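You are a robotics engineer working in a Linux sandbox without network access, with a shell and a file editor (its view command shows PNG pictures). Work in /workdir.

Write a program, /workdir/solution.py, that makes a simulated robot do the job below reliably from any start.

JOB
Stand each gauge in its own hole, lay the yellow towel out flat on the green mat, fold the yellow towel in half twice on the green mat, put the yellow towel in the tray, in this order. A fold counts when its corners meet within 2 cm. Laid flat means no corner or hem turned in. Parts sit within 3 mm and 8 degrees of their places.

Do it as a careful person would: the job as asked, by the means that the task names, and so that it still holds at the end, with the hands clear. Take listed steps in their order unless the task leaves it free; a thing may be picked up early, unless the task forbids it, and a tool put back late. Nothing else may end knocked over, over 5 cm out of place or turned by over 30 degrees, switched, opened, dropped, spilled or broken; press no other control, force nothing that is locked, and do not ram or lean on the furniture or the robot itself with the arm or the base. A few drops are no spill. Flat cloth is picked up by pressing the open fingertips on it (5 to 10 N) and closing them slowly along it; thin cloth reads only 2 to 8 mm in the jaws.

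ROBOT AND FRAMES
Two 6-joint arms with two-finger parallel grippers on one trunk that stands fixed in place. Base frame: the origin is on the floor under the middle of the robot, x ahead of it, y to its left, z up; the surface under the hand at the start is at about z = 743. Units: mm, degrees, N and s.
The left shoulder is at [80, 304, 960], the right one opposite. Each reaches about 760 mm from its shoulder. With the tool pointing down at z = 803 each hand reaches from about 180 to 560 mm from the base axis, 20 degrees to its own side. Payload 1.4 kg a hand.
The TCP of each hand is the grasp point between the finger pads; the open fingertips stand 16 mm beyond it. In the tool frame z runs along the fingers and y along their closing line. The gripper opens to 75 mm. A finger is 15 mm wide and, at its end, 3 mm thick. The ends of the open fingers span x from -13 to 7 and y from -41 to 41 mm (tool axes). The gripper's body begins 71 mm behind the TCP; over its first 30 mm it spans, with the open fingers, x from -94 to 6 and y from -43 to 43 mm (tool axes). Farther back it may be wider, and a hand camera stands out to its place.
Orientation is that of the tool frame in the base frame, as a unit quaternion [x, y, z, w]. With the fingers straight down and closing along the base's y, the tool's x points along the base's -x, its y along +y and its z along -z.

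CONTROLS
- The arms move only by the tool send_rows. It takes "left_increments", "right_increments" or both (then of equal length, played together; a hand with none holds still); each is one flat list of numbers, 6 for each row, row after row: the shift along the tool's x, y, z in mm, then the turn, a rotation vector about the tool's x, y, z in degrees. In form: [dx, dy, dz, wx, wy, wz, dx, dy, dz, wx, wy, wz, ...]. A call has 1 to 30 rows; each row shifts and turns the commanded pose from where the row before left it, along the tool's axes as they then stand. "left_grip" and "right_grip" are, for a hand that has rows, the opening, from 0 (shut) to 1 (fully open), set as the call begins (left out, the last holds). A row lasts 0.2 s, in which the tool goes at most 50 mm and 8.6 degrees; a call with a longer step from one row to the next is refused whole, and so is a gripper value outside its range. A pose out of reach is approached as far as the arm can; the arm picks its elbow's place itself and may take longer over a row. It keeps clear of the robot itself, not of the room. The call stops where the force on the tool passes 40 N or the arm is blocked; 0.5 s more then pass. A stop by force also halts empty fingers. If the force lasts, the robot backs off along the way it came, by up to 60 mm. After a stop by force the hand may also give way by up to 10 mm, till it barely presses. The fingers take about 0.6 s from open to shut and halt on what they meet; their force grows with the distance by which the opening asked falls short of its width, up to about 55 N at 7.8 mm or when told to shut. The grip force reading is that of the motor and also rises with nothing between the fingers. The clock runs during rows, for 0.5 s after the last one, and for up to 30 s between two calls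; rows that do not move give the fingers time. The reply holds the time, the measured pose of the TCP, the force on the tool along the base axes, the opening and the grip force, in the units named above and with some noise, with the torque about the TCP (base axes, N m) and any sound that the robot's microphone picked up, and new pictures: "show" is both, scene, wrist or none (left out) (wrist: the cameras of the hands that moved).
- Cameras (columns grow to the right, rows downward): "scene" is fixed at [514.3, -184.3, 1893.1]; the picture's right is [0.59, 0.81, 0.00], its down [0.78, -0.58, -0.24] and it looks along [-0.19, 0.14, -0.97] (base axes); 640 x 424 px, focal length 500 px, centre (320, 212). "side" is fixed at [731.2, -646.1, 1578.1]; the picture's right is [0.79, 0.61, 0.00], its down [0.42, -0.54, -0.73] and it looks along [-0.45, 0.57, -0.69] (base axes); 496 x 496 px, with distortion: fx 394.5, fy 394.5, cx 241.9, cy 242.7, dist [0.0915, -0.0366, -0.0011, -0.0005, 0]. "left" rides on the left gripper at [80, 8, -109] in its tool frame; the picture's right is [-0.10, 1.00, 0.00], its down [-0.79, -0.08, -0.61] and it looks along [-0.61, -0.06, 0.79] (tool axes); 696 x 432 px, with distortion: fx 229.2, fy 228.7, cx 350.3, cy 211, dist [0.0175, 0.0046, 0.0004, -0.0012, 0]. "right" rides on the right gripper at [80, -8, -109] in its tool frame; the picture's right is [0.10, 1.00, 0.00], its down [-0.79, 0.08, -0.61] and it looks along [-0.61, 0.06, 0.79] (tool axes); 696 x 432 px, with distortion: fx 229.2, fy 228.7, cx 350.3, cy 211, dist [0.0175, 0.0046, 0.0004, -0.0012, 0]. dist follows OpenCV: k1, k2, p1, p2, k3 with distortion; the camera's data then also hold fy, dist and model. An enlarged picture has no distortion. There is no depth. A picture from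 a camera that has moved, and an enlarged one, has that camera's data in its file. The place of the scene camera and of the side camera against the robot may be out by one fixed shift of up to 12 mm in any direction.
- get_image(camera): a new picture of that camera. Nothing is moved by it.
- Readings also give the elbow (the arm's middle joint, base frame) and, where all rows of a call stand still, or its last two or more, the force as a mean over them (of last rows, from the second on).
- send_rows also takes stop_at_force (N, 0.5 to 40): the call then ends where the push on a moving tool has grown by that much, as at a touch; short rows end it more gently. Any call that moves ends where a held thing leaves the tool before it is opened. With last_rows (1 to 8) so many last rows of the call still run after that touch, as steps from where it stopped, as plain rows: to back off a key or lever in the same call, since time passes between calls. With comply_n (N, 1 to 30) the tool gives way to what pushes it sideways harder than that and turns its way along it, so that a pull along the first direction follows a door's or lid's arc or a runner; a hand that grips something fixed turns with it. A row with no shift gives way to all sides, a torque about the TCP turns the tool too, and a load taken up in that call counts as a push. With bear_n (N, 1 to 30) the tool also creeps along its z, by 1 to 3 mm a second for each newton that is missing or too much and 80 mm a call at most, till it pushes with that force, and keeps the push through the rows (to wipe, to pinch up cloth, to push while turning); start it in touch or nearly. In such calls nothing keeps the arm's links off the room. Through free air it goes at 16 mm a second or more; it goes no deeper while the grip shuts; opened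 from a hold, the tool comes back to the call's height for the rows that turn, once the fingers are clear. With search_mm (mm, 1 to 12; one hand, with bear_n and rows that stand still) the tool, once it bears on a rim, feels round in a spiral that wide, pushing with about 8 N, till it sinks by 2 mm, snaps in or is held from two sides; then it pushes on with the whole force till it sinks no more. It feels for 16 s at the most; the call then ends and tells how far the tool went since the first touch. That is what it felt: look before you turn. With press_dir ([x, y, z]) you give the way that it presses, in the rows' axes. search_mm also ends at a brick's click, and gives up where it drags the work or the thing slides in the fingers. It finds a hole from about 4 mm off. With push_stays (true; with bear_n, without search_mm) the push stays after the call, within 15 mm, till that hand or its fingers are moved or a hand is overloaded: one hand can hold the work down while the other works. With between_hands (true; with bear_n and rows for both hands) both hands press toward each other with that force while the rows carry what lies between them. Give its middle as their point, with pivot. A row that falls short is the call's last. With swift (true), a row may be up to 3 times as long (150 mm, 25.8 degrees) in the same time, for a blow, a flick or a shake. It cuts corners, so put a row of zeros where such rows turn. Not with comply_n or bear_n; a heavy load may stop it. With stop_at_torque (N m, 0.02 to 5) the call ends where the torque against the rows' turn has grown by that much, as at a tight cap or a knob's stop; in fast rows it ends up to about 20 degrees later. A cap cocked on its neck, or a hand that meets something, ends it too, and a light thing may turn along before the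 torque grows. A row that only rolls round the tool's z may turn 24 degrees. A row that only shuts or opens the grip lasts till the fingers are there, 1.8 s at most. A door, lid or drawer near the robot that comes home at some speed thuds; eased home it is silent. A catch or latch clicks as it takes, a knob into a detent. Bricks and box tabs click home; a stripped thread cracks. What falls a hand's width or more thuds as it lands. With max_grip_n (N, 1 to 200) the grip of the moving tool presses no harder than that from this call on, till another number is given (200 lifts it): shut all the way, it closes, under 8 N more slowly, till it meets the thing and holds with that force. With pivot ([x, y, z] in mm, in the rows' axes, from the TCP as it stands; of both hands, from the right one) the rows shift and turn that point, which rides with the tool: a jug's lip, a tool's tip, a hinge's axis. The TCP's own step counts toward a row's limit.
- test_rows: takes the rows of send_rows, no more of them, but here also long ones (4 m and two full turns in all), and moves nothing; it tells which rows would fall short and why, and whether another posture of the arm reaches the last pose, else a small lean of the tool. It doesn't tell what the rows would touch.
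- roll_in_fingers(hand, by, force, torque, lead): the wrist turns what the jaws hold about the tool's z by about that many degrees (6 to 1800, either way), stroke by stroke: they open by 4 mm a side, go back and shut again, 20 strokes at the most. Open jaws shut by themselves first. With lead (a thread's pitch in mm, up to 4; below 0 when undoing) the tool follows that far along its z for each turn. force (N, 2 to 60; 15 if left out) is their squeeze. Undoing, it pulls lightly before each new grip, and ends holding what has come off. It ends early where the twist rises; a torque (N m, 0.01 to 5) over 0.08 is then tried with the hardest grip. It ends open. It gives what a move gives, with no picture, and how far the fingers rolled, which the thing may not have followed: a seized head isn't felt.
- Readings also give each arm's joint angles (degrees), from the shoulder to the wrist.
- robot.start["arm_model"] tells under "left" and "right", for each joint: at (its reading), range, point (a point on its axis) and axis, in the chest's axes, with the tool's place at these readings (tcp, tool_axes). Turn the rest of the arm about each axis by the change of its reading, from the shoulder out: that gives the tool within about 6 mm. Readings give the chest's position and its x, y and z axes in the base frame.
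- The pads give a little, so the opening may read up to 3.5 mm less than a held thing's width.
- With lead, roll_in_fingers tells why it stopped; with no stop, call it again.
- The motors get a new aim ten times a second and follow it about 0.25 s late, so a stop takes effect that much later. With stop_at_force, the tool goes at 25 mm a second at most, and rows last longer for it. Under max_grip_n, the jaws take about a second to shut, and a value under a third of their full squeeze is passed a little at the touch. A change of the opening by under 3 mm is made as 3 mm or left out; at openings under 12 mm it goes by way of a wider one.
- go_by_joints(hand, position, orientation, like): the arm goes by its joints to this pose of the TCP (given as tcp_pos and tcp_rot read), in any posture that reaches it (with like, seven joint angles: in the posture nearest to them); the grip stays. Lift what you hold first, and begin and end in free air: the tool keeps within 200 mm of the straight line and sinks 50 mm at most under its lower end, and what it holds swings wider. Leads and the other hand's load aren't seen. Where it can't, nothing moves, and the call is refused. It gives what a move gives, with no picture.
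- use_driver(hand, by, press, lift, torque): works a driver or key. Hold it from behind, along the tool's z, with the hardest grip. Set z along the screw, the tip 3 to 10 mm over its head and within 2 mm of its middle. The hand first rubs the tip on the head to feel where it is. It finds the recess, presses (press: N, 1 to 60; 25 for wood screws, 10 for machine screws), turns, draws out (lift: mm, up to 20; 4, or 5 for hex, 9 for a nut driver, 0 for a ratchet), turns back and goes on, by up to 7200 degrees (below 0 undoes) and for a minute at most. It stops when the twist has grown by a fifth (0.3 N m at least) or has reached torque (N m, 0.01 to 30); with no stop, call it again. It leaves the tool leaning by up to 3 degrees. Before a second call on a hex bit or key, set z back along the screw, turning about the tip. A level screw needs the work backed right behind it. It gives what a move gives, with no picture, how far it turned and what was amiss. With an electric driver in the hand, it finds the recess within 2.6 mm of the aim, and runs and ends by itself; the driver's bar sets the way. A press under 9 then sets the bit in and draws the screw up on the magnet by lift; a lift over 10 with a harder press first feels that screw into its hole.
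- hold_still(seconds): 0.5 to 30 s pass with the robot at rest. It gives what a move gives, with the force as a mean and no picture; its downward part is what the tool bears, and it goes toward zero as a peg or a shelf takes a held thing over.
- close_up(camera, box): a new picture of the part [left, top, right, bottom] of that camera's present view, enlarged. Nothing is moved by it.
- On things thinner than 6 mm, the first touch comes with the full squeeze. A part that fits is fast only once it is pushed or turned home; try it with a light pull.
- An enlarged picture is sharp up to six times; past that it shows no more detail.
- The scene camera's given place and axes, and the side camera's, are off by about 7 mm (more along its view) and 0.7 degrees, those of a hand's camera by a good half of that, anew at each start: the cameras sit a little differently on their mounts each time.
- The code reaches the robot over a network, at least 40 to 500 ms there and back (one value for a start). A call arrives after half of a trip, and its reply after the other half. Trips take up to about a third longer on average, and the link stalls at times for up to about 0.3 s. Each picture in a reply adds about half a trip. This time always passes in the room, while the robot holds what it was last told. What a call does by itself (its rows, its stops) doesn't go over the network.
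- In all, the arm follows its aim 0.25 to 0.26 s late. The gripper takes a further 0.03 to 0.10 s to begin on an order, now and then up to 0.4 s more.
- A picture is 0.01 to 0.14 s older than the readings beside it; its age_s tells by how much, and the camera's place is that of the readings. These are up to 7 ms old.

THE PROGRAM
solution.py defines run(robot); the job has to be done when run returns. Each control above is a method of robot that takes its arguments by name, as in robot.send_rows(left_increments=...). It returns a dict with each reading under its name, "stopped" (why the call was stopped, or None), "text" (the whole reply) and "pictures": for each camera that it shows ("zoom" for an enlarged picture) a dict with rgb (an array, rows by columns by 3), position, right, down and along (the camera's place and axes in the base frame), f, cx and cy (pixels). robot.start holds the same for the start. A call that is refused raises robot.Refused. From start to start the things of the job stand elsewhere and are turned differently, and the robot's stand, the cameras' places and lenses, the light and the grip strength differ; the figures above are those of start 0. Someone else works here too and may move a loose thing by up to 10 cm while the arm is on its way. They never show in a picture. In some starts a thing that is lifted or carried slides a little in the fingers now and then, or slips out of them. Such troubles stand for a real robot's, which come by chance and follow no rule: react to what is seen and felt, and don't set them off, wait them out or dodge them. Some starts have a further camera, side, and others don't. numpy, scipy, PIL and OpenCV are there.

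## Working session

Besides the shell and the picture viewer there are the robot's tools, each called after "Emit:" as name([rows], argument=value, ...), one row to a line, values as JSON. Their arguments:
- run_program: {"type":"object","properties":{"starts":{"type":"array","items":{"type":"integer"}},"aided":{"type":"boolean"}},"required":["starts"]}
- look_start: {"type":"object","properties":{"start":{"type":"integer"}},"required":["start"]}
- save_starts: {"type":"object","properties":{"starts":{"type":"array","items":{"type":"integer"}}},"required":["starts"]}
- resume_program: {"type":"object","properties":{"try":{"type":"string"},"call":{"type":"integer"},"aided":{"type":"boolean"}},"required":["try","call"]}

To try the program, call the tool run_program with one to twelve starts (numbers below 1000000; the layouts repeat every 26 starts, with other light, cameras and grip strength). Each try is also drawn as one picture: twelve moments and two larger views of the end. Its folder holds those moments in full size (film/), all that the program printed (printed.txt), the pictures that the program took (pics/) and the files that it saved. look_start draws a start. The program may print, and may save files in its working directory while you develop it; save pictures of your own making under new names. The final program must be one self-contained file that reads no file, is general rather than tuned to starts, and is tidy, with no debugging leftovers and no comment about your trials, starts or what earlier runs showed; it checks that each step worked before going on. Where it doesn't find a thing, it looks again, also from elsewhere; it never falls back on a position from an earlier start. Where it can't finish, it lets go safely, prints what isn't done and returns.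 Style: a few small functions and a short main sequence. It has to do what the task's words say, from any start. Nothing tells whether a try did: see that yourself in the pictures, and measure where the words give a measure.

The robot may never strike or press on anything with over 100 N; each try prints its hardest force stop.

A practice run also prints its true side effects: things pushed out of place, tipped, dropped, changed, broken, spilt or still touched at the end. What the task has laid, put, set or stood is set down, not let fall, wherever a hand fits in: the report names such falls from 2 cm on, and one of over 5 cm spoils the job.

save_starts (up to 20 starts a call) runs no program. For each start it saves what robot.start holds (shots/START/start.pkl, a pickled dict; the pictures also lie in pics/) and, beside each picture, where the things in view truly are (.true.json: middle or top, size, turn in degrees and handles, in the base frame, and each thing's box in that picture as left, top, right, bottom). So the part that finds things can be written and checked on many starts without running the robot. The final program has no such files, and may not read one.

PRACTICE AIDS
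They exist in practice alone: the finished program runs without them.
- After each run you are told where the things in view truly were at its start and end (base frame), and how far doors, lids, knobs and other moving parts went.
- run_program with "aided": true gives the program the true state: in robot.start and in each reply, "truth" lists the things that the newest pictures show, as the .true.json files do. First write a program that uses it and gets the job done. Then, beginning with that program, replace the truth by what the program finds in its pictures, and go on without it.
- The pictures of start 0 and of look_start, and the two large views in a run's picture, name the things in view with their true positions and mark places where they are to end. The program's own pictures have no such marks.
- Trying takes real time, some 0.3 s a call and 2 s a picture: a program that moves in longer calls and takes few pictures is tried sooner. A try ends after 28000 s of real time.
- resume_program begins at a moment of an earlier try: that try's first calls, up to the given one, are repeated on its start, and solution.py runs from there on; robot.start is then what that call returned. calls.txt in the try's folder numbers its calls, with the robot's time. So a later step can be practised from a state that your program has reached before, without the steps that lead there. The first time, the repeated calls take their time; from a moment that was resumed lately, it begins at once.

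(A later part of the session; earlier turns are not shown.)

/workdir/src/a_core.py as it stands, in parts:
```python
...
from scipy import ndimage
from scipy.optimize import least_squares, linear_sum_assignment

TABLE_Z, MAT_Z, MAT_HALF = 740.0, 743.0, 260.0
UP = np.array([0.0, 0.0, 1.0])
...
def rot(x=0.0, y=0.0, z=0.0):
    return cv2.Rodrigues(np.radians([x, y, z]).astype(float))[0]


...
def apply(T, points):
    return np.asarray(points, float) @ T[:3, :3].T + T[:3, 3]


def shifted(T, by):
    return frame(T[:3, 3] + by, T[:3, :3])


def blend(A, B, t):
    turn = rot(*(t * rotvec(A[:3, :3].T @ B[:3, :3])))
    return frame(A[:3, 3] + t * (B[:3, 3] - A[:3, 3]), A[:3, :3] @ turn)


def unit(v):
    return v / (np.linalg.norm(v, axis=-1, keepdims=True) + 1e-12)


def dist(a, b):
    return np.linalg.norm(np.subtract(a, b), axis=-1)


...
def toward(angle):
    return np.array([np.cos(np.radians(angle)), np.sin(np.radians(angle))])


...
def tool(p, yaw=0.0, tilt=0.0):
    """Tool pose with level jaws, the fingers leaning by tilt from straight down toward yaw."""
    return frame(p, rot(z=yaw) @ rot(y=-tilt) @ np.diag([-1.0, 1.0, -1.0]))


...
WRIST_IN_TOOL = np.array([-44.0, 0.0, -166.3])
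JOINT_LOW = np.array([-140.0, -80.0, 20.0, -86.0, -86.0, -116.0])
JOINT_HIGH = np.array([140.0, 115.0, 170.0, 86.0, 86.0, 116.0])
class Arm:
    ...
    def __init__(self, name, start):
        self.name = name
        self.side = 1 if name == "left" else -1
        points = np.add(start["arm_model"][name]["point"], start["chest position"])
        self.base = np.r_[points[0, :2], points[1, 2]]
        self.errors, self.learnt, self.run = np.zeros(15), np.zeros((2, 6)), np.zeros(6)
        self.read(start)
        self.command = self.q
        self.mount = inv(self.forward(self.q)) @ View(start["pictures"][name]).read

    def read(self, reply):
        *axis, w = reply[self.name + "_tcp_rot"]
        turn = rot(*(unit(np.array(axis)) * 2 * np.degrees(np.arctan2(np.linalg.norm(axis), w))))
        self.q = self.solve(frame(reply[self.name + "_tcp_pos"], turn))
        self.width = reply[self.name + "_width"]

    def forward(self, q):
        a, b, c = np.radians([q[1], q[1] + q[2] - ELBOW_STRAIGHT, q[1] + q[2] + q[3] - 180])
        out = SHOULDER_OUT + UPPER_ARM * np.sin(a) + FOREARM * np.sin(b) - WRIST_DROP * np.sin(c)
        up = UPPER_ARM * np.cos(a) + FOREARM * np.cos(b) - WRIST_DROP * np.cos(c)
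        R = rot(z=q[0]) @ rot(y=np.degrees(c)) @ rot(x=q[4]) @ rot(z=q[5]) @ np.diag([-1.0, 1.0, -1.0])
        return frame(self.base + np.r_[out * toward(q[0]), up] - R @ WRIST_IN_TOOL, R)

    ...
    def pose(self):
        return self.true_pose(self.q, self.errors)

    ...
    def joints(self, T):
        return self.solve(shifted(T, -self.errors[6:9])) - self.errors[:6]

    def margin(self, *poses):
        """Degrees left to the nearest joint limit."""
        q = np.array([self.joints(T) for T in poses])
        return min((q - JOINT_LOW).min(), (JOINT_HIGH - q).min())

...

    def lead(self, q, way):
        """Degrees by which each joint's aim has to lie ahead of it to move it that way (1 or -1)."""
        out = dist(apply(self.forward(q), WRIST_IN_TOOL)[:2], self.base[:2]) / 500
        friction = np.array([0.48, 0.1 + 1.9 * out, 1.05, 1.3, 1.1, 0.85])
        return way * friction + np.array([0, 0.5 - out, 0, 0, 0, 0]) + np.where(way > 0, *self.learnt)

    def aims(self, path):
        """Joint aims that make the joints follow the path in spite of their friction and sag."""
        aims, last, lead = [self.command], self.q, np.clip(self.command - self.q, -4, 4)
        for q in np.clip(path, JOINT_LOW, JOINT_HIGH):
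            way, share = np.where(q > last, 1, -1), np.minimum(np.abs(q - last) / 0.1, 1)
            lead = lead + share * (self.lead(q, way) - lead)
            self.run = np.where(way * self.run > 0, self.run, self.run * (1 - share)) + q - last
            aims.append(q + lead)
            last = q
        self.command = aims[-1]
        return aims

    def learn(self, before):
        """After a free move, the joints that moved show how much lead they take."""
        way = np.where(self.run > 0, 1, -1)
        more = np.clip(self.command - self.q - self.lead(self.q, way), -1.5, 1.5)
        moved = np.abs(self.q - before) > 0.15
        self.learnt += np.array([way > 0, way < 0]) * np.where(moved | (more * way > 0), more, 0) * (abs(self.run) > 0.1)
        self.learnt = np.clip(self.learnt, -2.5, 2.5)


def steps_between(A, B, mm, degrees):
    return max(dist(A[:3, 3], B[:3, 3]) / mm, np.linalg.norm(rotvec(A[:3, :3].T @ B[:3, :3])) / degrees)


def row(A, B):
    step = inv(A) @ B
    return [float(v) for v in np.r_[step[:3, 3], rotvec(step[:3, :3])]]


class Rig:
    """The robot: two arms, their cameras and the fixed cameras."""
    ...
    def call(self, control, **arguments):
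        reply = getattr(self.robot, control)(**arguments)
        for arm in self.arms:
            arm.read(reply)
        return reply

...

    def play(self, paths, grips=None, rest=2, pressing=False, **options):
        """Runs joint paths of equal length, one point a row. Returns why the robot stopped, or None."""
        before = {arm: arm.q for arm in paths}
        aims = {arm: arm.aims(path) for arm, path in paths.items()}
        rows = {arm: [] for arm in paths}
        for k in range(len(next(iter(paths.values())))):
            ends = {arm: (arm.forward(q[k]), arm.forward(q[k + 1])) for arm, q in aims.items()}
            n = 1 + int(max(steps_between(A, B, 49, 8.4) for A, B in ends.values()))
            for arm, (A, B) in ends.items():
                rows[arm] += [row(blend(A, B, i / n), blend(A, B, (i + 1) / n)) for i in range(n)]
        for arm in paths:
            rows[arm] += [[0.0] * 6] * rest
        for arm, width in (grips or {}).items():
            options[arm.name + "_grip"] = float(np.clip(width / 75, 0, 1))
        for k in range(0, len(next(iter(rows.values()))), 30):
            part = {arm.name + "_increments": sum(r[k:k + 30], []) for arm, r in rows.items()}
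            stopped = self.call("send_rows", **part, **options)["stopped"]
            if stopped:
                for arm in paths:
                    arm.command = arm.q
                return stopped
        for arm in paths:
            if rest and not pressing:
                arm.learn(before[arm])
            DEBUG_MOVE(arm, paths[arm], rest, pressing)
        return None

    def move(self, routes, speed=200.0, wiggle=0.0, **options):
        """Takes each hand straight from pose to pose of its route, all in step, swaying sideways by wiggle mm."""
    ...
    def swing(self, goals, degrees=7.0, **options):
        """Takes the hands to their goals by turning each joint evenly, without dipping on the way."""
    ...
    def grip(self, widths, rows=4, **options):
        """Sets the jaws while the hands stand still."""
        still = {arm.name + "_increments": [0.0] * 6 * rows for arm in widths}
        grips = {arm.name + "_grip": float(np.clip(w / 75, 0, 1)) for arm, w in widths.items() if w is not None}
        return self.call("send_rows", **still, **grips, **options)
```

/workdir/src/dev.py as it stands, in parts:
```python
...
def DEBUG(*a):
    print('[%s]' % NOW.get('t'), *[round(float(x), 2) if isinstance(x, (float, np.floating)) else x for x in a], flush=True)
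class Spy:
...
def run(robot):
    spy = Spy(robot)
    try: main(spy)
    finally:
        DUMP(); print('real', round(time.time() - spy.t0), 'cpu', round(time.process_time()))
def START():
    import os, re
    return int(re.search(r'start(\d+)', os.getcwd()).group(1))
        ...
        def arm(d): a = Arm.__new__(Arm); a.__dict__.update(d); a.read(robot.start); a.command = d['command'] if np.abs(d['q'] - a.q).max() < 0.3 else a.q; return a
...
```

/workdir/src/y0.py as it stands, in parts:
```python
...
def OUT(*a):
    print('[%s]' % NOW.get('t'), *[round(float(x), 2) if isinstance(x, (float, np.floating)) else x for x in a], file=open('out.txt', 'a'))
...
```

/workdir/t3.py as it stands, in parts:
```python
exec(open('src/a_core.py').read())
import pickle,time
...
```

```bash
cd /workdir; cat src/dev.py src/y0.py src/y2.py; cat lib.py show.py mv.py
```

```text
import pickle, time
np.set_printoptions(precision=1, suppress=True, linewidth=200)
LOG = []
NOW = {}
def DEBUG(*a):
    print('[%s]' % NOW.get('t'), *[round(float(x), 2) if isinstance(x, (float, np.floating)) else x for x in a], flush=True)
class Spy:
    def __init__(s, robot):
        s.r = robot; s.start = robot.start; s.Refused = robot.Refused; s.n = 0; s.t0 = time.time()
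        NOW['truth'] = {t['name']: t for t in robot.start.get('truth') or []}
    def __getattr__(s, name):
        def f(**k):
            r = getattr(s.r, name)(**k); s.n += 1
            if 'time' in r: NOW['reply'] = r
            NOW['t'] = '%d %.0fs' % (s.n, NOW.get('reply', {}).get('time', 0))
            NOW['truth'].update({t['name']: t for t in r.get('truth') or []})
            if r.get('stopped'): DEBUG('STOPPED', r['stopped'])
            for key in r:
                if 'sound' in key or 'heard' in key or 'short' in key: DEBUG('NOTE', key, r[key])
            return r
        return f
def KEEP(tag, *things):
    LOG.append((tag, NOW.get('t'), things, dict(NOW.get('truth', {}))))
def DUMP():
    def plain(o):
        if isinstance(o, View):
            d = dict(o.__dict__); d['rgb'] = cv2.imencode('.jpg', o.rgb, [cv2.IMWRITE_JPEG_QUALITY, 97, cv2.IMWRITE_JPEG_SAMPLING_FACTOR, cv2.IMWRITE_JPEG_SAMPLING_FACTOR_444])[1]; d['_view'] = 1; return d
        if isinstance(o, (tuple, list)): return [plain(x) for x in o]
        return o
    pickle.dump(plain(LOG), open('log.pkl', 'wb')); pickle.dump(MOVES, open('moves.pkl', 'wb'))
def LOAD(run):
    def back(o):
        if isinstance(o, dict) and '_view' in o:
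            v = View.__new__(View); v.__dict__.update(o); v.rgb = cv2.imdecode(o['rgb'], 1); return v
        if isinstance(o, list): return [back(x) for x in o]
        return o
    return back(pickle.load(open(run + '/log.pkl', 'rb')))
def run(robot):
    spy = Spy(robot)
    try: main(spy)
    finally:
        DUMP(); print('real', round(time.time() - spy.t0), 'cpu', round(time.process_time()))
def START():
    import os, re
    return int(re.search(r'start(\d+)', os.getcwd()).group(1))
def RIG(robot):
    """a calibrated rig, from the saved state when resuming"""
    import os
    f = '/workdir/state/%d.pkl' % START()
    if robot.start['time'] > 0.5 and os.path.exists(f):
        rig = pickle.load(open(f, 'rb'))
        R = Rig.__new__(Rig); R.robot = robot
        def view(d): v = View.__new__(View); v.__dict__.update(d); return v
        def arm(d): a = Arm.__new__(Arm); a.__dict__.update(d); a.read(robot.start); a.command = d['command'] if np.abs(d['q'] - a.q).max() < 0.3 else a.q; return a
        R.__dict__.update(rig['rest']); R.plain = {k: view(d) for k, d in rig['plain'].items()}
        R.left, R.right = R.arms = [arm(d) for d in rig['arms']]
        return R
    if robot.start['time'] > 0.5:
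        now = robot.start; robot.start = pickle.load(open('/workdir/shots/%d/start.pkl' % START(), 'rb'))
        R = Rig(robot); [a.read(now) for a in R.arms]
    else: R = Rig(robot)
    calibrate(R); SAVE(R)
    return R
def SAVE(R):
    rest = {k: v for k, v in R.__dict__.items() if k not in ('robot', 'left', 'right', 'arms', 'plain')}
    pickle.dump(dict(rest=rest, plain={k: v.__dict__ for k, v in R.plain.items()}, arms=[a.__dict__ for a in R.arms]), open('/workdir/state/%d.pkl' % START(), 'wb'))
MOVES = []
def DEBUG_MOVE(arm, path, rest, pressing):
    if rest and not pressing: MOVES.append((arm.name, np.array(path), arm.q, arm.learnt.copy(), (arm.forward(arm.q) - arm.forward(path[-1]))[:3, 3]))


def truth_gauges():
    return {int(n_size(n)): np.r_[t['centre'][:2], t['foot_top_z'][0]] for n, t in NOW['truth'].items() if 'gauge' in n}
NAMES = dict(zip('sixteen twenty twenty-four twenty-eight thirty-two thirty-six forty'.split(), range(16, 41, 4)))
def n_size(n): return NAMES[n.split()[0]]
def tg(size): return [t for n, t in NOW['truth'].items() if 'gauge' in n and n_size(n) == size][0]
def truth_block():
    b = NOW['truth']['oak block']
    return flat(*b['centre'][:2], b['yaw'])
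TILTS = np.array((0, 10, 20, 30, 35, 40, 45, 50, 55, 60, 65))
def box(p, r, lo, hi): return np.array([[p[0] + i * r, p[1] + j * r, z] for i in (-1, 1) for j in (-1, 1) for z in (lo, hi)])



def OUT(*a):
    print('[%s]' % NOW.get('t'), *[round(float(x), 2) if isinstance(x, (float, np.floating)) else x for x in a], file=open('out.txt', 'a'))
def tfoot(s):
    t = tg(s); return np.r_[t['centre'][:2], t['centre'][2] - 31]


def pick(rig, arm, foot, T):
    rig.swing({arm: shifted(T, 70 * UP)}, grips={arm: 42}, rest=3)
    view = rig.look(arm.name, box(foot, 30, 740, 802))
    G, share = fit_gauge(view, [frame(foot + (x, y, 0)) for x in range(-12, 13, 3) for y in range(-12, 13, 3)], (5, 5, 1.5, 0.3, 0.3))
    KEEP('over', view, G)
    OUT('over', G[:3, 3] - foot, share)
    for k in range(3):
        T = frame(apply(G, GRIP_HEIGHT * UP), T[:3, :3])
        rig.move({arm: [T]}, 100 if k == 0 else 40, rest=3)
        view = rig.look(arm.name, box(G[:3, 3], 14, 760, 808))
        G, share = fit_gauge(view, [shifted(G, (x, y, z)) for x in (-4, 0, 4) for y in (-4, 0, 4) for z in (-4, 0, 4)], (2.5, 2.5, 2.5, 0.3, 0.3))
        KEEP('around', view, G)
        off = apply(G, GRIP_HEIGHT * UP) - arm.at
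        OUT(' around', G[:3, 3] - foot, share, 'off', off)
        if np.linalg.norm(off) < 3: break
    held = inv(arm.pose) @ G
    rig.grip({arm: 0}, 1)
    held[1, 3] = 0
    return held


def see_both(rig, arm, size, B, held, tag):
    hole = apply(B, np.r_[HOLES[size], 0])
    held = NOW['held']; G = arm.pose @ held
    view = rig.look(arm.name, np.vstack([box(hole, 40, 770, 770), apply(G, circle(12, 70))]))
    B, m = search_block(view, B[:2, 3], 16, [heading(B[:, 0])])
    yaw = frame(R=rot(z=heading(arm.pose[:, 1]) - 90 - heading(G[:, 0])))
    G = G @ yaw
    guesses = [G @ frame((0, 0, z)) @ frame(GRIP_HEIGHT * UP, rot(y=a)) @ frame(-GRIP_HEIGHT * UP) for z in (0, -4, -8) for a in (0, -6, 6)]
    G2, n = fit_gauge(view, [G @ frame((0, 0, z)) for z in (0, -4, -8)], (0.4, 0.4, 1.5, 0.2, 0.2))
    KEEP(tag, size, view, B, G2)
    rel = inv(B) @ G2
    hole = apply(B, np.r_[HOLES[size], 0])
    ax = rot(z=90 - heading(arm.pose[:, 1]))
    tr = np.array(tg(size)['centre']) - apply(truth_block(), np.r_[HOLES[size], 770]) - G2[:3, 2] * 31
    OUT('  ', tag, 'foot', ax @ (G2[:3, 3] - hole), 'true', ax @ tr, 'lean', np.degrees(ax @ G2[:3, 2])[:2], tg(size)['tilt'], 'chg', ax @ (G2 - G)[:3, 3], m, n, NOW['reply'][arm.name + '_wrist_force'])
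    return B, inv(arm.pose) @ G2


def insert(rig, arm, size, B, held, yaw, k_lean, short, sweep, down, wig):
    u = np.r_[toward(yaw), 0]
    lean = k_lean * np.degrees(np.arccos(size / (size + 1)))

    def hand(offset, lean):
        G = arm.pose @ held
        axis = np.cos(np.radians(lean)) * B[:3, 2] + np.sin(np.radians(lean)) * u
        R = rot(*np.degrees(np.cross(G[:3, 2], axis))) @ G[:3, :3]
        T = frame(apply(B, np.r_[HOLES[size], 0]) + offset, R) @ inv(held)
        foot = T @ held[:, 3]
        turn = frame(foot[:3], rot(z=wrap(yaw + 90 - heading(T[:, 1])))) @ frame(-foot[:3])
        return turn @ T

    rig.move({arm: [hand(20 * UP - 12 * u, lean)]}, 100)
    B, held = see_both(rig, arm, size, B, held, 'high')
    for k in range(3):
        T = hand(-short * u, lean)
        ray = unit(apply(T, held[:3, 3]) - apply(T @ arm.mount, np.zeros(3)))
        start = hand(-short * u - 8 * ray + 2 * UP, lean)
        e = apply(start, held[:3, 3]) - apply(arm.pose, held[:3, 3])
        if k and abs(e @ np.cross(UP, u)) < 2 and np.linalg.norm(e) < 6: break
        rig.move({arm: [start]}, 40)
        B, held = see_both(rig, arm, size, B, held, 'hover')
    def foot(): return rot(z=-yaw) @ (apply(arm.pose, held[:3, 3]) - apply(B, np.r_[HOLES[size], 0]))
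    rig.move({arm: [hand(-short * u, lean), hand(-short * u - down / 2 * UP, lean)]}, 15, pressing=True, rest=0)
    f0 = foot()
    rig.move({arm: [hand(sweep * u - down * UP, lean)]}, 4, wiggle=wig, pressing=True, rest=0)
    f1 = foot()
    rig.move({arm: [hand(-14 * UP + u, lean / 3), hand(-23 * UP, 0)]}, 15, wiggle=wig, pressing=True)
    OUT('   touch', f0, 'swept', f1, 'down', foot())
    B, held = see_both(rig, arm, size, B, held, 'down')
    ok = tfoot(size)[2] < 756
    OUT('RESULT', size, 'params', k_lean, short, sweep, down, wig, 'ok' if ok else 'FAIL', tfoot(size)[2], 'looks', k + 1)
    return B, held, ok


PARAMS = [(0.6, 4, 4, 10, 1.2), (0.6, 4, 4, 10, 0), (0.9, 4, 4, 10, 1.2)]


def main(robot):
    rig = RIG(robot); L, R = rig.arms
    rig.look('scene')
    B = truth_block() @ frame(770 * UP); G = truth_gauges()
    H = {s: apply(B, np.r_[h, -18]) for s, h in HOLES.items()}
    for s in sorted(H, key=lambda s: -dist(H[s][:2], L.base[:2])):
        things = [(B, BLOCK_HALF, 0, 770)] + [x for k, p in G.items() if k != s for x in gauge_shape(k, p)]
        pk = [best_grip(L, G[s], t, things) for t in TILTS]; pl = [best_grip(L, H[s], t, things) for t in TILTS]
        pl2 = [best_grip(L, H[s] + np.r_[10 * toward(L.bearing(H[s])), 18], t - 10, things) for t in TILTS]
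        sc = np.array([min(a[0], b[0], c[0]) for a, b, c in zip(pk, pl, pl2)]); k = np.argmax(sc - TILTS / 10 * (sc > 3))
        P, Q = pk[k][1], pl[k][1]
        OUT('GAUGE', s, 'tilt', TILTS[k], sc[k])
        held = NOW['held'] = pick(rig, L, G[s], P)
        rig.move({L: [shifted(L.pose, 80 * UP)]}, 150, rest=0)
        rig.swing({L: shifted(Q, 68 * UP)}, rest=3)
        B, held = see_both(rig, L, s, B, held, 'carried')
        for i, p in enumerate(PARAMS):
            if i: rig.move({L: [shifted(L.pose, 30 * UP)]}, 50)
            B, held, ok = insert(rig, L, s, B, held, heading(Q[:, 1]) - 90, *p)
        rig.grip({L: 30}, 1)
        rig.move({L: [shifted(L.pose, 70 * UP)]}, 150)
        G[s] = H[s]
    rig.swing({L: parked(L)})
    KEEP('end', rig.look('scene', box(B[:2, 3], 95, 770, 810)))
import sys, glob, pickle, json
def use(*files):
    g = sys.modules['__main__'].__dict__
    for f in files: exec(compile(open('/workdir/src/' + f).read(), f, 'exec'), g)
from lib import *
use('a_core.py','dev.py')
from mont import mont
out,cols,w,tags,sl=sys.argv[1],int(sys.argv[2]),int(sys.argv[3]),sys.argv[4].split(','),sys.argv[5]
ims=[];lab=[]
for run in sys.argv[6:]:
    L=[(tag,t,th) for tag,t,th,T in LOAD('runs/'+run) if tag in tags]
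    for tag,t,th in eval('L['+sl+']'):
        ims.append([v for v in th if isinstance(v,View)][0].rgb[:,:,::-1]);lab.append('%s %s %s %s'%(run[9:],tag,t,th[0] if isinstance(th[0],(int,str)) else ''))
cv2.imwrite(out,mont(ims,cols,w,lab))
import pickle,sys,glob,numpy as np
np.set_printoptions(precision=2,suppress=True,linewidth=200)
for f in sorted(glob.glob('runs/%s_start*/moves.pkl'%sys.argv[1])):
    M=pickle.load(open(f,'rb'));e=np.array([m[4] for m in M]);n=np.linalg.norm(e,axis=1)
    print(f[5:17],len(M),'pct',np.percentile(n,[50,80,95,100]),'joint rms',np.sqrt(np.mean([(m[2]-m[1][-1])**2 for m in M],0)),'learnt',np.mean([m[3] for m in M],0).ravel())
```

```bash
cd /workdir; cat src/x4.py src/x5.py; cat mont.py; nproc; free -g; ls runs | tail -30; ls runs/018_start0; cat shots/0/pics/*scene*.true.json | head -80
```

```text
TIP = np.array([3.0, 0.0, 16.0])


def tip_pose(p, yaw, tilt):
    return tool(p, yaw, tilt) @ frame(-TIP)


def towel(rig):
    rig.look('scene')
    t = NOW['truth']['yellow towel']
    DEBUG('towel', np.array(t['own_corners']).astype(int).tolist(), t['lies_open'])
    return np.array(t['own_corners']), t


def best_pose(arm, p, yaws, tilts=(0, 5, 10, 15, 20, 25, 30, 35, 40, 50, 60, 70, 80)):
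    for tilt in tilts:
        c = [(-abs(wrap(y - arm.bearing(p))), y) for y in yaws if arm.margin(tip_pose(p, y, tilt), tip_pose(p + UP * 60, y, tilt)) > 8]
        if c: return tip_pose(p, max(c)[1], tilt)
    raise Failed('reach')


def pinch(rig, poses, opening=36, depth=12):
    rig.swing({a: shifted(T, UP * 90) for a, T in poses.items()}, grips=dict.fromkeys(poses, opening))
    rig.move({a: [shifted(T, UP * 40)] for a, T in poses.items()}, 100)
    rig.move({a: [shifted(T, UP * 12)] for a, T in poses.items()}, 60)
    rig.move({a: [shifted(T, UP * -depth)] for a, T in poses.items()}, 40, pressing=True)
    for a in poses:
        DEBUG('pressed', apply(a.pose, TIP) - apply(poses[a], TIP), rotvec(poses[a][:3, :3].T @ a.pose[:3, :3]), NOW['reply'][a.name + '_wrist_force'])
    r = rig.grip(dict.fromkeys(poses, 0), 10, max_grip_n=45)
    for a in poses:
        DEBUG('shut', apply(a.pose, TIP) - apply(poses[a], TIP), r[a.name + '_wrist_force'], a.width, r[a.name + '_grasp_force'])
        rig.look(a.name)
    rig.move({a: [shifted(a.pose, UP * 40)] for a in poses}, 80)
    DEBUG('up', [(apply(a.pose, TIP), a.width) for a in poses])


def hold(arm, p):
    p = np.array(p, float)
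    return best_pose(arm, p, [arm.bearing(p)], range(10, 100, 5))


def lay(rig, ends, lift, x0):
    """ends: {arm: final tip point}"""
    rig.move({a: [hold(a, (x0, p[1], lift))] for a, p in ends.items()}, 150, rest=6)
    towel(rig)
    route = {a: [hold(a, (x0 + (p[0] - x0) * t, p[1], lift + (p[2] - lift) * min(1, t * 1.15))) for t in np.linspace(0.1, 1, 10)] for a, p in ends.items()}
    rig.move(route, 120)
    rig.settle({a: r[-1] for a, r in route.items()})
    rig.grip(dict.fromkeys(ends, 40))
    rig.move({a: [shifted(a.pose, UP * 80)] for a in ends}, 100)
    rig.swing({a: parked(a) for a in ends})


def edge_pose(arm, corner, inward, inset=16, spread=(0, 20, -20, 40, -40)):
    best = None
    for da in spread:
        a = inward + da
        try: T = best_pose(arm, np.r_[corner[:2] + inset * toward(inward), 744], [a + 90, a - 90], (0, 5, 10, 15, 20, 25, 30, 35, 40))
        except Failed: continue
        cost = np.degrees(np.arccos(-T[2, 2])) + abs(da) * 0.4
        if best is None or cost < best[0]: best = cost, T, da
    DEBUG('pose', best[0], best[2])
    return best[1]


def main(robot):
    rig = RIG(robot); L, R = rig.arms
    mx, my, _ = rig.mat; near = mx - 260; cy = np.clip(0, my - 30, my + 30)
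    C, t = towel(rig)
    ctr = np.array(t['centre'])
    pinch(rig, {R: edge_pose(R, C[3], heading(ctr - C[3]))}, 44)
    if R.width < 1: return
    rig.move({R: [hold(R, (near + 150, cy - 50, 950)), hold(R, (near + 150, my + 200, 1210))]}, 150, rest=4)
    rig.move({R: [hold(R, (near + 150 - 40 * t, my + 200 - 430 * t, 1210 - 330 * t)) for t in np.linspace(0.1, 1, 10)]}, 150, rest=4)
    C, t = towel(rig)
    rig.swing({L: tool((near + 60, my + 200, 930), -80, 0)}); rig.look('left')
    pinch(rig, {L: edge_pose(L, C[0], heading(unit(C[3] - C[0]) + unit(C[1] - C[0])))}, 44)
    if L.width < 1: return
    for half in (140, 160, 170, 180, 190):
        rig.move({a: [hold(a, (near + 260, cy + a.side * half, 1030))] for a in rig.arms}, 150, rest=3)
        DEBUG(half, dist(apply(L.pose, TIP), apply(R.pose, TIP)), [NOW['reply'][a.name + '_wrist_force'] for a in rig.arms], L.width, R.width)
    lay(rig, {L: (near + 50, cy + 175, 752), R: (near + 50, cy - 175, 752)}, 1020, near + 330)
    C, t = towel(rig)
    DEBUG([int(dist(C[i], C[j])) for i, j in ((0, 1), (1, 2), (2, 3), (3, 0), (0, 2), (1, 3))])
import cv2, numpy as np, sys
def mont(ims, cols, w=None, labels=None):
    if w is None: w=ims[0].shape[1]
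    out=[]
    for i,im in enumerate(ims):
        h=int(round(im.shape[0]*w/im.shape[1]))
        a=cv2.resize(im,(w,h),interpolation=cv2.INTER_AREA if w<im.shape[1] else cv2.INTER_CUBIC)
        if labels: cv2.putText(a,str(labels[i]),(4,18),0,0.55,(0,0,255),2)
        out.append(a)
    H=max(a.shape[0] for a in out)
    out=[np.pad(a,((0,H-a.shape[0]),(0,0),(0,0))) for a in out]
    while len(out)%cols: out.append(np.zeros_like(out[0]))
    return np.vstack([np.hstack(out[i:i+cols]) for i in range(0,len(out),cols)])
if __name__=='__main__':
    out,cols,w=sys.argv[1],int(sys.argv[2]),int(sys.argv[3])
    fs=sys.argv[4:]
    cv2.imwrite(out,mont([cv2.imread(f) for f in fs],cols,w,[f.split('/')[-1][:-4] for f in fs]))
2
               total        used        free      shared  buff/cache   available
Mem:               3           0           3           0           0           3
Swap:              0           0           0
008_start19
008_start20
008_start33
008_start40
008_start49
009_start1
009_start13
009_start6
010_start1
010_start13
010_start6
011_start6
012_start1
012_start24
012_start6
013_start1
013_start13
013_start24
013_start6
014_start6
015_start0
015_start10
015_start4
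016_start0
016_start7
017_start0
017_start7
018_start0
018_start10
018_start7
calls.txt
film
film.png
log.pkl
moves.pkl
out.txt
pics
printed.txt
solution.py
{"time_s": 0.0, "things": [{"name": "oak block", "centre": [548.0, 361.0, 755.0], "size": [160.0, 106.0, 30.0], "yaw": 20.0, "tilt": 0, "foot_top_z": [740.0, 770.0], "box": [473, 166, 559, 241]}, {"name": "sixteen millimetre gauge", "centre": [419.0, 350.0, 771.0], "size": [16.0, 16.0, 62.0], "yaw": -100.0, "tilt": 0, "foot_top_z": [740.0, 802.0], "box": [471, 154, 486, 169]}, {"name": "twenty millimetre gauge", "centre": [217.0, 445.0, 771.0], "size": [20.0, 20.0, 62.0], "yaw": -179.0, "tilt": 0, "foot_top_z": [740.0, 802.0], "box": [447, 69, 461, 87]}, {"name": "twenty-four millimetre gauge", "centre": [217.0, 301.0, 771.0], "size": [24.0, 24.0, 62.0], "yaw": 148.0, "tilt": 0, "foot_top_z": [740.0, 802.0], "box": [402, 101, 414, 119]}, {"name": "twenty-eight millimetre gauge", "centre": [251.0, 512.0, 771.0], "size": [28.0, 28.0, 62.0], "yaw": 42.0, "tilt": 0, "foot_top_z": [740.0, 802.0], "box": [475, 64, 491, 84]}, {"name": "thirty-two millimetre gauge", "centre": [412.0, 299.0, 771.0], "size": [32.0, 32.0, 62.0], "yaw": -82.0, "tilt": 0, "foot_top_z": [740.0, 802.0], "box": [450, 165, 467, 182]}, {"name": "thirty-six millimetre gauge", "centre": [451.0, 498.0, 771.0], "size": [36.0, 36.0, 62.0], "yaw": 126.0, "tilt": 0, "foot_top_z": [740.0, 802.0], "box": [522, 130, 543, 149]}, {"name": "forty millimetre gauge", "centre": [282.0, 368.0, 771.0], "size": [40.0, 40.0, 62.0], "yaw": -151.0, "tilt": 0, "foot_top_z": [740.0, 802.0], "box": [436, 106, 454, 127]}, {"name": "yellow towel", "centre": [333.0, -134.0, 763.0], "corners": [[260.0, -10.0, 744.0], [240.0, -131.0, 770.0], [352.0, -234.0, 749.0], [456.0, -123.0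, 758.0]], "top_z": 801.0, "own_corners": [[322.0, -191.0, 744.0], [372.0, -224.0, 790.0], [435.0, -115.0, 744.0], [260.0, -10.0, 744.0]], "lies_open": 0.29, "box": [253, 199, 337, 296]}, {"name": "green mat", "top": [455.0, 0.0, 743.0], "size": [520.0, 520.0], "yaw": -90.0}, {"name": "tray", "top": [370.0, -385.0, 744.0], "size": [204.0, 264.0], "yaw": -90.0}]}
```

View /workdir/start0/pics/000_scene.png

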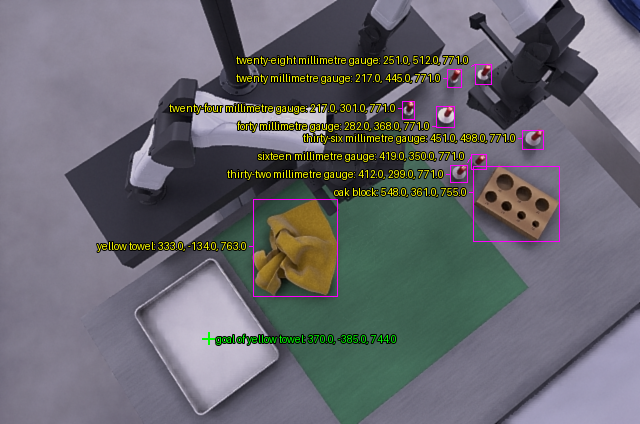

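```bash
cd /workdir; cat src/y3.py; cat > src/z1.py <<'EOF'


def quat(R):
    from scipy.spatial.transform import Rotation
    return [float(v) for v in Rotation.from_matrix(R).as_quat()]


def main(robot):
    rig = Rig(robot); L, R = rig.arms
    np.set_printoptions(precision=2)
    r = robot.test_rows(left_increments=[0.0] * 6); OUT('test', r['text'], list(r))
    r = robot.test_rows(left_increments=[-900.0, 0, 0, 0, 0, 0]); OUT('test', r['text'])
    OUT('start', L.q, L.pose[:3, 3])
    rig.grip({L: 75}, 3); OUT('still', L.q)
    poses = [tool((400, 350, 900), 10, 10), tool((550, 400, 850), 10, 40), tool((300, 450, 850), 40, 10), tool((350, 150, 850), -30, 20)]
    for rep in range(2):
        for T in poses:
            q = L.joints(T)
            r = rig.call('go_by_joints', hand='left', position=[float(v) for v in T[:3, 3]], orientation=quat(T[:3, :3]))
            OUT('gbj', L.q - q, L.at - T[:3, 3])
            if rep == 0 and T is poses[0]: OUT(r['text'])
            rig.grip({L: 75}, 3); OUT('  still', L.q - q)
            L.command = q
            # dead band about the assumed command
            res = []
            for way in (1, -1):
                for d in (np.array([2.5, 4, 3, 3, 3, 3]) * way,):
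                    A, B = L.forward(L.command), L.forward(q + d)
                    rig.call('send_rows', left_increments=sum([row(blend(A, B, i / 8), blend(A, B, (i + 1) / 8)) for i in range(8)], []) + [0.0] * 12)
                    L.command = q + d
                    res.append(L.command - L.q)
            OUT('  centre', (res[0] + res[1]) / 2, 'half', (res[0] - res[1]) / 2)
EOF
./build.sh a_core.py b_calib.py c_plan.py d_see.py dev.py y0.py z1.py
```

```text
def main(robot):
    rig = Rig(robot); L, R = rig.arms
    D = []
    for r, tilt in ((250, 0), (420, 10), (540, 30), (640, 50)):
        rig.swing({a: tool((60 + r * 0.95, a.side * (300 - r * 0.3), 900), -a.side * 18, tilt) for a in rig.arms}, rest=4)
        def step(d, rest=0, rows=1):
            k = {}
            for a in rig.arms:
                k[a.name + '_increments'] = row(a.forward(a.command), a.forward(a.command + d)) + [0.0] * 6 * rest
                a.command = a.command + d
            rep = rig.call('send_rows', **k)
            D.append([r, rep['time'], np.array([L.command, R.command]), np.array([L.q, R.q]), rep['left_wrist_force'], rep['left_ft_torque'], rep['left_joint angles']])
        s = np.array([0.1, 0.3, 0.25, 0.25, 0.2, 0.2]) * [1, -1, 1, 1, 1, 1]
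        for sign, n in ((1, 10), (-1, 18), (1, 18)):
            for i in range(n): step(sign * s)
            step(0 * s); step(0 * s, 15)
        for k in (-14, 14, -14, 14):
            step(k * s); step(0 * s); step(0 * s, 5)
    pickle.dump(D, open('id.pkl', 'wb'))
```

Emit:
run_program(starts=[0,7], aided=true)

```text
start 0: the program ran to its end; ended at 61 s after 35 calls; force stops 0; side effects: none; picture: runs/019_start0/film.png
truly, at the start (base frame, mm): oak block middle [548.0, 361.0, 755.0], turned 20.0 degrees; sixteen millimetre gauge middle [419.0, 350.0, 771.0], turned -100.0 degrees; twenty millimetre gauge middle [217.0, 445.0, 771.0], turned -179.0 degrees; twenty-four millimetre gauge middle [217.0, 301.0, 771.0], turned 148.0 degrees; twenty-eight millimetre gauge middle [251.0, 512.0, 771.0], turned 42.0 degrees; thirty-two millimetre gauge middle [412.0, 299.0, 771.0], turned -82.0 degrees; thirty-six millimetre gauge middle [451.0, 498.0, 771.0], turned 126.0 degrees; forty millimetre gauge middle [282.0, 368.0, 771.0], turned -151.0 degrees; yellow towel middle [333.0, -134.0, 763.0], its own corners [[322.0, -191.0, 744.0], [372.0, -224.0, 790.0], [435.0, -115.0, 744.0], [260.0, -10.0, 744.0]], 29% lying open; green mat top [455.0, 0.0, 743.0], turned -90.0 degrees; tray top [370.0, -385.0, 744.0], turned -90.0 degrees
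truly, at the end (base frame, mm): oak block middle [548.0, 361.0, 755.0], turned 20.0 degrees; sixteen millimetre gauge middle [419.0, 350.0, 771.0], turned -100.0 degrees; twenty millimetre gauge middle [217.0, 445.0, 771.0], turned -179.0 degrees; twenty-four millimetre gauge middle [217.0, 301.0, 771.0], turned 148.0 degrees; twenty-eight millimetre gauge middle [251.0, 512.0, 771.0], turned 42.0 degrees; thirty-two millimetre gauge middle [412.0, 299.0, 771.0], turned -82.0 degrees; thirty-six millimetre gauge middle [451.0, 498.0, 771.0], turned 126.0 degrees; forty millimetre gauge middle [282.0, 368.0, 771.0], turned -151.0 degrees; yellow towel middle [333.0, -134.0, 763.0], its own corners [[322.0, -191.0, 744.0], [372.0, -224.0, 790.0], [435.0, -115.0, 744.0], [260.0, -10.0, 744.0]], 29% lying open; green mat top [455.0, 0.0, 743.0], turned -90.0 degrees; tray top [370.0, -385.0, 744.0], turned -90.0 degrees
[2 0s] NOTE left hand would fall short row 1 (row 1: joint 4 at its end (1 is at the shoulder); short by 777.0 mm and 0.0 degrees; no clear posture reaches the last pose from here)
real 65 cpu 1

start 7: the program ran to its end; ended at 64 s after 35 calls; force stops 0; side effects: none; picture: runs/019_start7/film.png
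truly, at the start (base frame, mm): oak block middle [613.0, 405.0, 755.0], turned 13.0 degrees; sixteen millimetre gauge middle [356.0, 399.0, 771.0], turned 4.0 degrees; twenty millimetre gauge middle [457.0, 529.0, 771.0], turned -146.0 degrees; twenty-four millimetre gauge middle [474.0, 462.0, 771.0], turned 29.0 degrees; twenty-eight millimetre gauge middle [400.0, 371.0, 771.0], turned 151.0 degrees; thirty-two millimetre gauge middle [360.0, 500.0, 771.0], turned -91.0 degrees; thirty-six millimetre gauge middle [525.0, 589.0, 771.0], turned 156.0 degrees; forty millimetre gauge middle [330.0, 564.0, 771.0], turned -46.0 degrees; yellow towel middle [376.0, -97.0, 762.0], its own corners [[378.0, -144.0, 744.0], [473.0, -140.0, 744.0], [461.0, -54.0, 744.0], [324.0, 23.0, 744.0]], 31% lying open; green mat top [555.0, 50.0, 743.0], turned -90.0 degrees; tray top [470.0, -335.0, 744.0], turned -90.0 degrees
truly, at the end (base frame, mm): oak block middle [613.0, 405.0, 755.0], turned 13.0 degrees; sixteen millimetre gauge middle [356.0, 399.0, 771.0], turned 4.0 degrees; twenty millimetre gauge middle [457.0, 529.0, 771.0], turned -146.0 degrees; twenty-four millimetre gauge middle [474.0, 462.0, 771.0], turned 29.0 degrees; twenty-eight millimetre gauge middle [400.0, 371.0, 771.0], turned 151.0 degrees; thirty-two millimetre gauge middle [360.0, 500.0, 771.0], turned -91.0 degrees; thirty-six millimetre gauge middle [525.0, 589.0, 771.0], turned 156.0 degrees; forty millimetre gauge middle [330.0, 564.0, 771.0], turned -46.0 degrees; yellow towel middle [376.0, -97.0, 762.0], its own corners [[378.0, -144.0, 744.0], [473.0, -140.0, 744.0], [461.0, -54.0, 744.0], [324.0, 23.0, 744.0]], 31% lying open; green mat top [555.0, 50.0, 743.0], turned -90.0 degrees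; tray top [470.0, -335.0, 744.0], turned -90.0 degrees
[2 0s] NOTE left hand would fall short row 1 (row 1: joint 4 at its end (1 is at the shoulder); short by 698.0 mm and 0.0 degrees; no clear posture reaches the last pose from here)
real 69 cpu 1
```

```bash
cd /workdir; cat runs/019_start0/out.txt; grep -v "test" runs/019_start7/out.txt | grep -E "gbj|centre|still|start"
```

```text
[1 0s] test every row is in reach ['stopped', 'text', 'every row is in reach', 'truth', 'pictures']
[2 0s] test left hand would fall short: row 1 (row 1: joint 4 at its end (1 is at the shoulder); short by 777.0 mm and 0.0 degrees; no clear posture reaches the last pose from here)
[2 0s] start [ 10.46   9.88  95.36  74.26   0.72 -11.5 ] [329.7 361.  972.9]
[3 1s] still [ 10.44   9.9   95.34  74.27   0.72 -11.48]
[4 2s] gbj [ 0.16 -0.46 -0.6   3.28  0.5  -1.91] [-10.8   2.3   5.4]
[4 2s] time: 2.2
left_tcp_pos: [389.2, 352.3, 905.4]
left_tcp_rot: [-0.072, 0.995, 0.012, 0.067]
left_wrist_force: [0.9, 0.3, 1.6]
left_ft_torque: [0.05, 0.14, -0.05]
left_width: 75.1
left_grasp_force: 0.0
left_joint angles: [-8.6, 17.7, 0.0, 100.4, 54.3, 90.7, -0.4]
left_elbow: [158.9, 314.9, 1212.1]
right_tcp_pos: [272.1, 11.0, 974.7]
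right_tcp_rot: [-0.012, 1.0, 0.005, 0.007]
right_wrist_force: [-1.5, -0.2, 0.2]
right_ft_torque: [0.01, 0.0, -0.03]
right_width: 75.1
right_grasp_force: 0.2
right_joint angles: [50.7, 29.1, 0.0, 69.0, 80.9, 90.2, 49.3]
right_elbow: [153.8, -184.9, 1191.0]
chest position: [-0.2, 0.1, 959.9]
chest axes: [[1.0, 0.0, 0.0], [0.0, 1.0, 0.0], [0.0, 0.0, 1.0]]
[5 3s]   still [ 0.18 -0.32 -0.74  1.24  0.45 -0.66]
[7 8s]   centre [ 0.13 -0.25 -0.16 -0.23 -0.1  -0.13] half [0.27 1.36 0.92 1.03 1.23 0.77]
[8 10s] gbj [-0.02 -0.45 -0.64  5.1  -0.06  0.49] [-14.2  -3.7  -2.6]
[9 11s]   still [ 0.06 -0.44 -0.6   1.16 -0.21  0.4 ]
[11 16s]   centre [-0.01 -0.12 -0.44  0.18  0.04  0.01] half [0.42 1.66 0.98 1.21 0.92 0.76]
[12 17s] gbj [ 0.38  1.68 -0.4  -2.25 -0.74 -1.7 ] [ 6.8  5.6 -6.3]
[13 18s]   still [ 0.38  1.48 -0.44 -0.94 -0.63 -0.66]
[15 23s]   centre [-0.03 -0.24 -0.4  -0.05  0.06 -0.09] half [0.33 1.   0.86 1.03 1.08 0.78]
[16 25s] gbj [-0.   -0.84 -0.99  1.65 -0.39  1.01] [-0.1 -2.1  7.8]
[17 26s]   still [-0.06 -0.85 -0.74  0.94 -0.45  0.69]
[19 31s]   centre [ 0.05 -0.23 -0.18  0.04 -0.11  0.12] half [0.25 1.02 1.1  0.87 1.19 0.82]
[20 32s] gbj [ 0.35 -1.07  1.25 -2.6  -0.48 -1.07] [5.1 2.3 0.9]
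[21 33s]   still [ 0.3  -1.04  1.22 -1.1  -0.45 -0.7 ]
[23 38s]   centre [-0.03 -0.38  0.07 -0.35  0.06 -0.05] half [0.49 1.3  0.87 1.03 0.95 0.65]
[24 39s] gbj [-0.07 -0.58 -0.18  4.56 -0.2   0.47] [-14.4  -4.6  -3.2]
[25 41s]   still [-0.03 -0.6  -0.14  1.22 -0.23  0.47]
[27 46s]   centre [-0.02 -0.3   0.18 -0.28  0.03 -0.01] half [0.24 1.64 0.79 1.25 1.29 0.64]
[28 47s] gbj [ 0.27  1.56 -0.35 -2.43 -0.66 -1.6 ] [ 7.6  5.6 -5.9]
[29 48s]   still [ 0.28  1.25 -0.24 -1.03 -0.66 -0.81]
[31 53s]   centre [ 0.1  -0.17 -0.   -0.24 -0.13 -0.08] half [0.27 1.28 0.79 1.04 1.15 0.83]
[32 54s] gbj [-0.01 -1.1  -0.58  1.05 -0.27  1.09] [ 0.4 -2.1  7.8]
[33 56s]   still [-0.13 -1.01 -0.67  1.09 -0.18  0.85]
[35 61s]   centre [ 0.04 -0.1  -0.21 -0.11 -0.06 -0.01] half [0.29 1.19 0.88 1.23 1.18 0.8 ]
[2 0s] start [ 51.81   4.13 102.84  73.     0.89 -51.12] [193.8 529.5 969.4]
[3 2s] still [ 51.76   4.08 102.92  72.89   0.97 -51.08]
[4 3s] gbj [-0.19 -0.99  1.3   1.84 -0.02 -3.02] [-13.9  -0.9   0.3]
[5 4s]   still [-0.22 -1.    1.14  1.33 -0.01 -0.68]
[7 10s]   centre [ 0.07 -0.27  0.06 -0.27 -0.13 -0.07] half [0.47 1.48 1.   1.24 1.06 0.83]
[8 11s] gbj [-0.25 -0.57 -0.48  4.97 -0.22  0.54] [-13.9  -6.2  -2.3]
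[9 12s]   still [-0.23 -0.51 -0.6   1.86 -0.23  0.54]
[11 17s]   centre [ 0.04 -0.33 -0.2  -0.2  -0.05  0.07] half [0.47 1.61 0.84 1.36 1.14 0.57]
[12 18s] gbj [ 0.27  1.82 -0.59 -2.32 -0.65 -1.75] [ 8.   6.1 -6.2]
[13 20s]   still [ 0.31  1.44 -0.63 -1.18 -0.62 -0.7 ]
[15 25s]   centre [ 0.02 -0.21 -0.21 -0.01 -0.07 -0.09] half [0.36 1.16 1.16 1.24 1.3  0.97]
[16 26s] gbj [ 0.07 -1.   -1.07  1.73  0.39  1.17] [ 1.5 -0.1  9. ]
[17 28s]   still [-0.02 -1.07 -0.94  1.55  0.38  0.9 ]
[19 33s]   centre [-0.09 -0.16 -0.35 -0.35 -0.16 -0.18] half [0.62 1.49 0.99 1.65 1.42 1.13]
[20 34s] gbj [ 0.46 -1.14  1.35 -2.96 -0.66 -1.28] [6.1 2.8 0.9]
[21 35s]   still [ 0.37 -1.23  1.45 -1.48 -0.5  -0.88]
[23 41s]   centre [-0.03 -0.34 -0.15 -0.16 -0.01 -0.1 ] half [0.51 1.38 0.91 1.26 1.03 0.67]
[24 42s] gbj [-0.2  -0.48 -0.52  4.94 -0.36  0.53] [-13.7  -6.1  -2.7]
[25 43s]   still [-0.1  -0.45 -0.51  1.47 -0.48  0.39]
[27 48s]   centre [-0.03 -0.25 -0.11 -0.17  0.02 -0.18] half [0.48 1.52 0.98 1.68 1.23 0.71]
[28 50s] gbj [ 0.27  1.86 -0.7  -2.38 -0.66 -1.6 ] [ 8.8  6.4 -6. ]
[29 51s]   still [ 0.3   1.49 -0.67 -1.3  -0.63 -0.57]
[31 56s]   centre [-0.03 -0.27  0.01 -0.26  0.08  0.16] half [0.55 1.11 1.01 1.29 1.09 0.69]
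[32 58s] gbj [ 0.33 -0.94 -1.01  1.66  0.05  0.97] [1.6 0.6 8.4]
[33 59s]   still [ 0.15 -0.98 -0.91  1.49  0.07  0.78]
[35 64s]   centre [-0.03 -0.26 -0.32 -0.23 -0.19 -0.29] half [0.51 1.42 1.04 1.6  1.42 0.93]
```

```bash
cd /workdir; cp -r src src_ctx3; python3 - <<'EOF'
import re
s=open('src/a_core.py').read()
s=s.replace("from scipy.optimize import least_squares, linear_sum_assignment\n","from scipy.optimize import least_squares, linear_sum_assignment\nfrom scipy.spatial.transform import Rotation\n")
s=s.replace("""        self.errors, self.learnt, self.run = np.zeros(15), np.zeros((2, 6)), np.zeros(6)
        self.read(start)
        self.command = self.q
""","""        self.errors, self.command = np.zeros(15), None
        self.usual, self.lately, self.run = np.zeros((2, 6)), np.zeros((2, 6)), np.zeros(6)
        self.read(start)
""")
s=s.replace("""        *axis, w = reply[self.name + "_tcp_rot"]
        turn = rot(*(unit(np.array(axis)) * 2 * np.degrees(np.arctan2(np.linalg.norm(axis), w))))
""","""        turn = Rotation.from_quat(reply[self.name + "_tcp_rot"]).as_matrix()
""")
a=s.index("    def lead(self"); b=s.index("def steps_between")
s=s[:a]+'''    def lead(self, q, way):
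        """Degrees by which each joint's aim has to lie ahead of it to move it that way (1 or -1)."""
        out = dist(apply(self.forward(q), WRIST_IN_TOOL)[:2], self.base[:2]) / 500
        friction = np.array([0.42, 0.1 + 1.8 * out, 0.95, 1.25, 1.15, 0.8])
        return way * friction - [0, 0.25, 0.2, 0.15, 0, 0] + np.where(way > 0, *(self.usual + self.lately))

    def aims(self, path):
        """Joint aims that make the joints follow the path in spite of their friction and sag."""
        aims, last, lead = [self.command], self.q, np.clip(self.command - self.q, -4, 4)
        for q in np.clip(path, JOINT_LOW, JOINT_HIGH):
            way, share = np.where(q > last, 1, -1), np.minimum(np.abs(q - last) / 0.1, 1)
            self.lately = self.lately * np.exp(-np.abs(q - last) / 3)
            self.run = np.where(way * self.run > 0, self.run, self.run * (1 - share)) + q - last
            lead = lead + share * (self.lead(q, way) - lead)
            aims.append(q + lead)
            last = q
        self.command = aims[-1]
        return aims

    def learn(self, before):
        """After a free move, the joints that moved show how much lead they take."""
        way = np.where(self.run > 0, 1, -1)
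        more = np.clip(self.command - self.q - self.lead(self.q, way), -0.8, 0.8)
        sure = ((np.abs(self.q - before) > 0.15) | (more * way > 0)) & (np.abs(self.run) > 0.1)
        sure = np.array([way > 0, way < 0]) & sure
        self.lately = self.lately + sure * more
        lasting = 0.15 * sure * self.lately
        self.usual, self.lately = self.usual + lasting, self.lately - lasting


'''+s[b:]
s=s.replace('''        before = {arm: arm.q for arm in paths}
        aims =''','''        for arm in paths:
            if arm.command is None:
                self.take_command(arm)
        if rest:
            paths = {arm: eased([arm.q] + path) for arm, path in paths.items()}
        before = {arm: arm.q for arm in paths}
        aims =''')
s=s.replace("""                for arm in paths:
                    arm.command = arm.q
""","""                for arm in paths:
                    arm.command = None
""")
s=s.replace('''    def play(self''','''    def take_command(self, arm):
        """Aims the arm at where it stands, so that the pose which the rows start from is known."""
        T, arm.command = arm.forward(arm.q), arm.q
        try:
            self.call("go_by_joints", hand=arm.name, position=T[:3, 3].tolist(), like=arm.angles,
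                      orientation=Rotation.from_matrix(T[:3, :3]).as_quat().tolist())
        except self.robot.Refused as e:
            DEBUG('refused', e)

    def play(self''')
s=s.replace('''        self.width = reply[self.name + "_width"]''','''        self.width, self.angles = reply[self.name + "_width"], list(reply[self.name + "_joint angles"])''')
s=s.replace('''def row(A, B):''','''def eased(path):
    """The path from its second point on, slowing down at the end."""
    return path[1:-1] + [path[-1] + share * (path[-2] - path[-1]) for share in (0.4, 0.1, 0)]


def row(A, B):''')
open('src/a_core.py','w').write(s)
s=open('src/dev.py').read()
s=s.replace("arm.learnt.copy()","arm.usual.copy()").replace("[:3, 3]))\n","[:3, 3], arm.command, arm.run.copy()))\n") 
open('src/dev.py','w').write(s)
EOF
tail -3 src/dev.py
cat > src/z2.py <<'EOF'


def main(robot):
    rig = Rig(robot); L, R = rig.arms
    rng = np.random.default_rng(START())
    for k in range(14):
        r = rng.uniform(260, 640); tilt = max(0, (r - 440) / 4) + rng.uniform(0, 20); b = rng.uniform(-10, 40)
        T = {a: tool(np.r_[a.base[:2] + r * toward(a.side * b), 850], a.side * b + rng.uniform(-25, 25), tilt) for a in rig.arms}
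        if min(a.margin(T[a], shifted(T[a], 70 * UP)) for a in T) < 4: continue
        rig.swing({a: shifted(T[a], 70 * UP) for a in T})
        rig.move({a: [T[a]] for a in T}, 100)
        for j in range(4):
            if j != 1: T = {a: shifted(T[a], rng.normal(0, 3, 3)) for a in T}
            rig.move({a: [T[a]] for a in T}, 40)
EOF
./build.sh a_core.py b_calib.py c_plan.py d_see.py dev.py y0.py z2.py
```

```text
MOVES = []
def DEBUG_MOVE(arm, path, rest, pressing):
    if rest and not pressing: MOVES.append((arm.name, np.array(path), arm.q, arm.usual.copy(), (arm.forward(arm.q) - arm.forward(path[-1]))[:3, 3], arm.command, arm.run.copy()))
```

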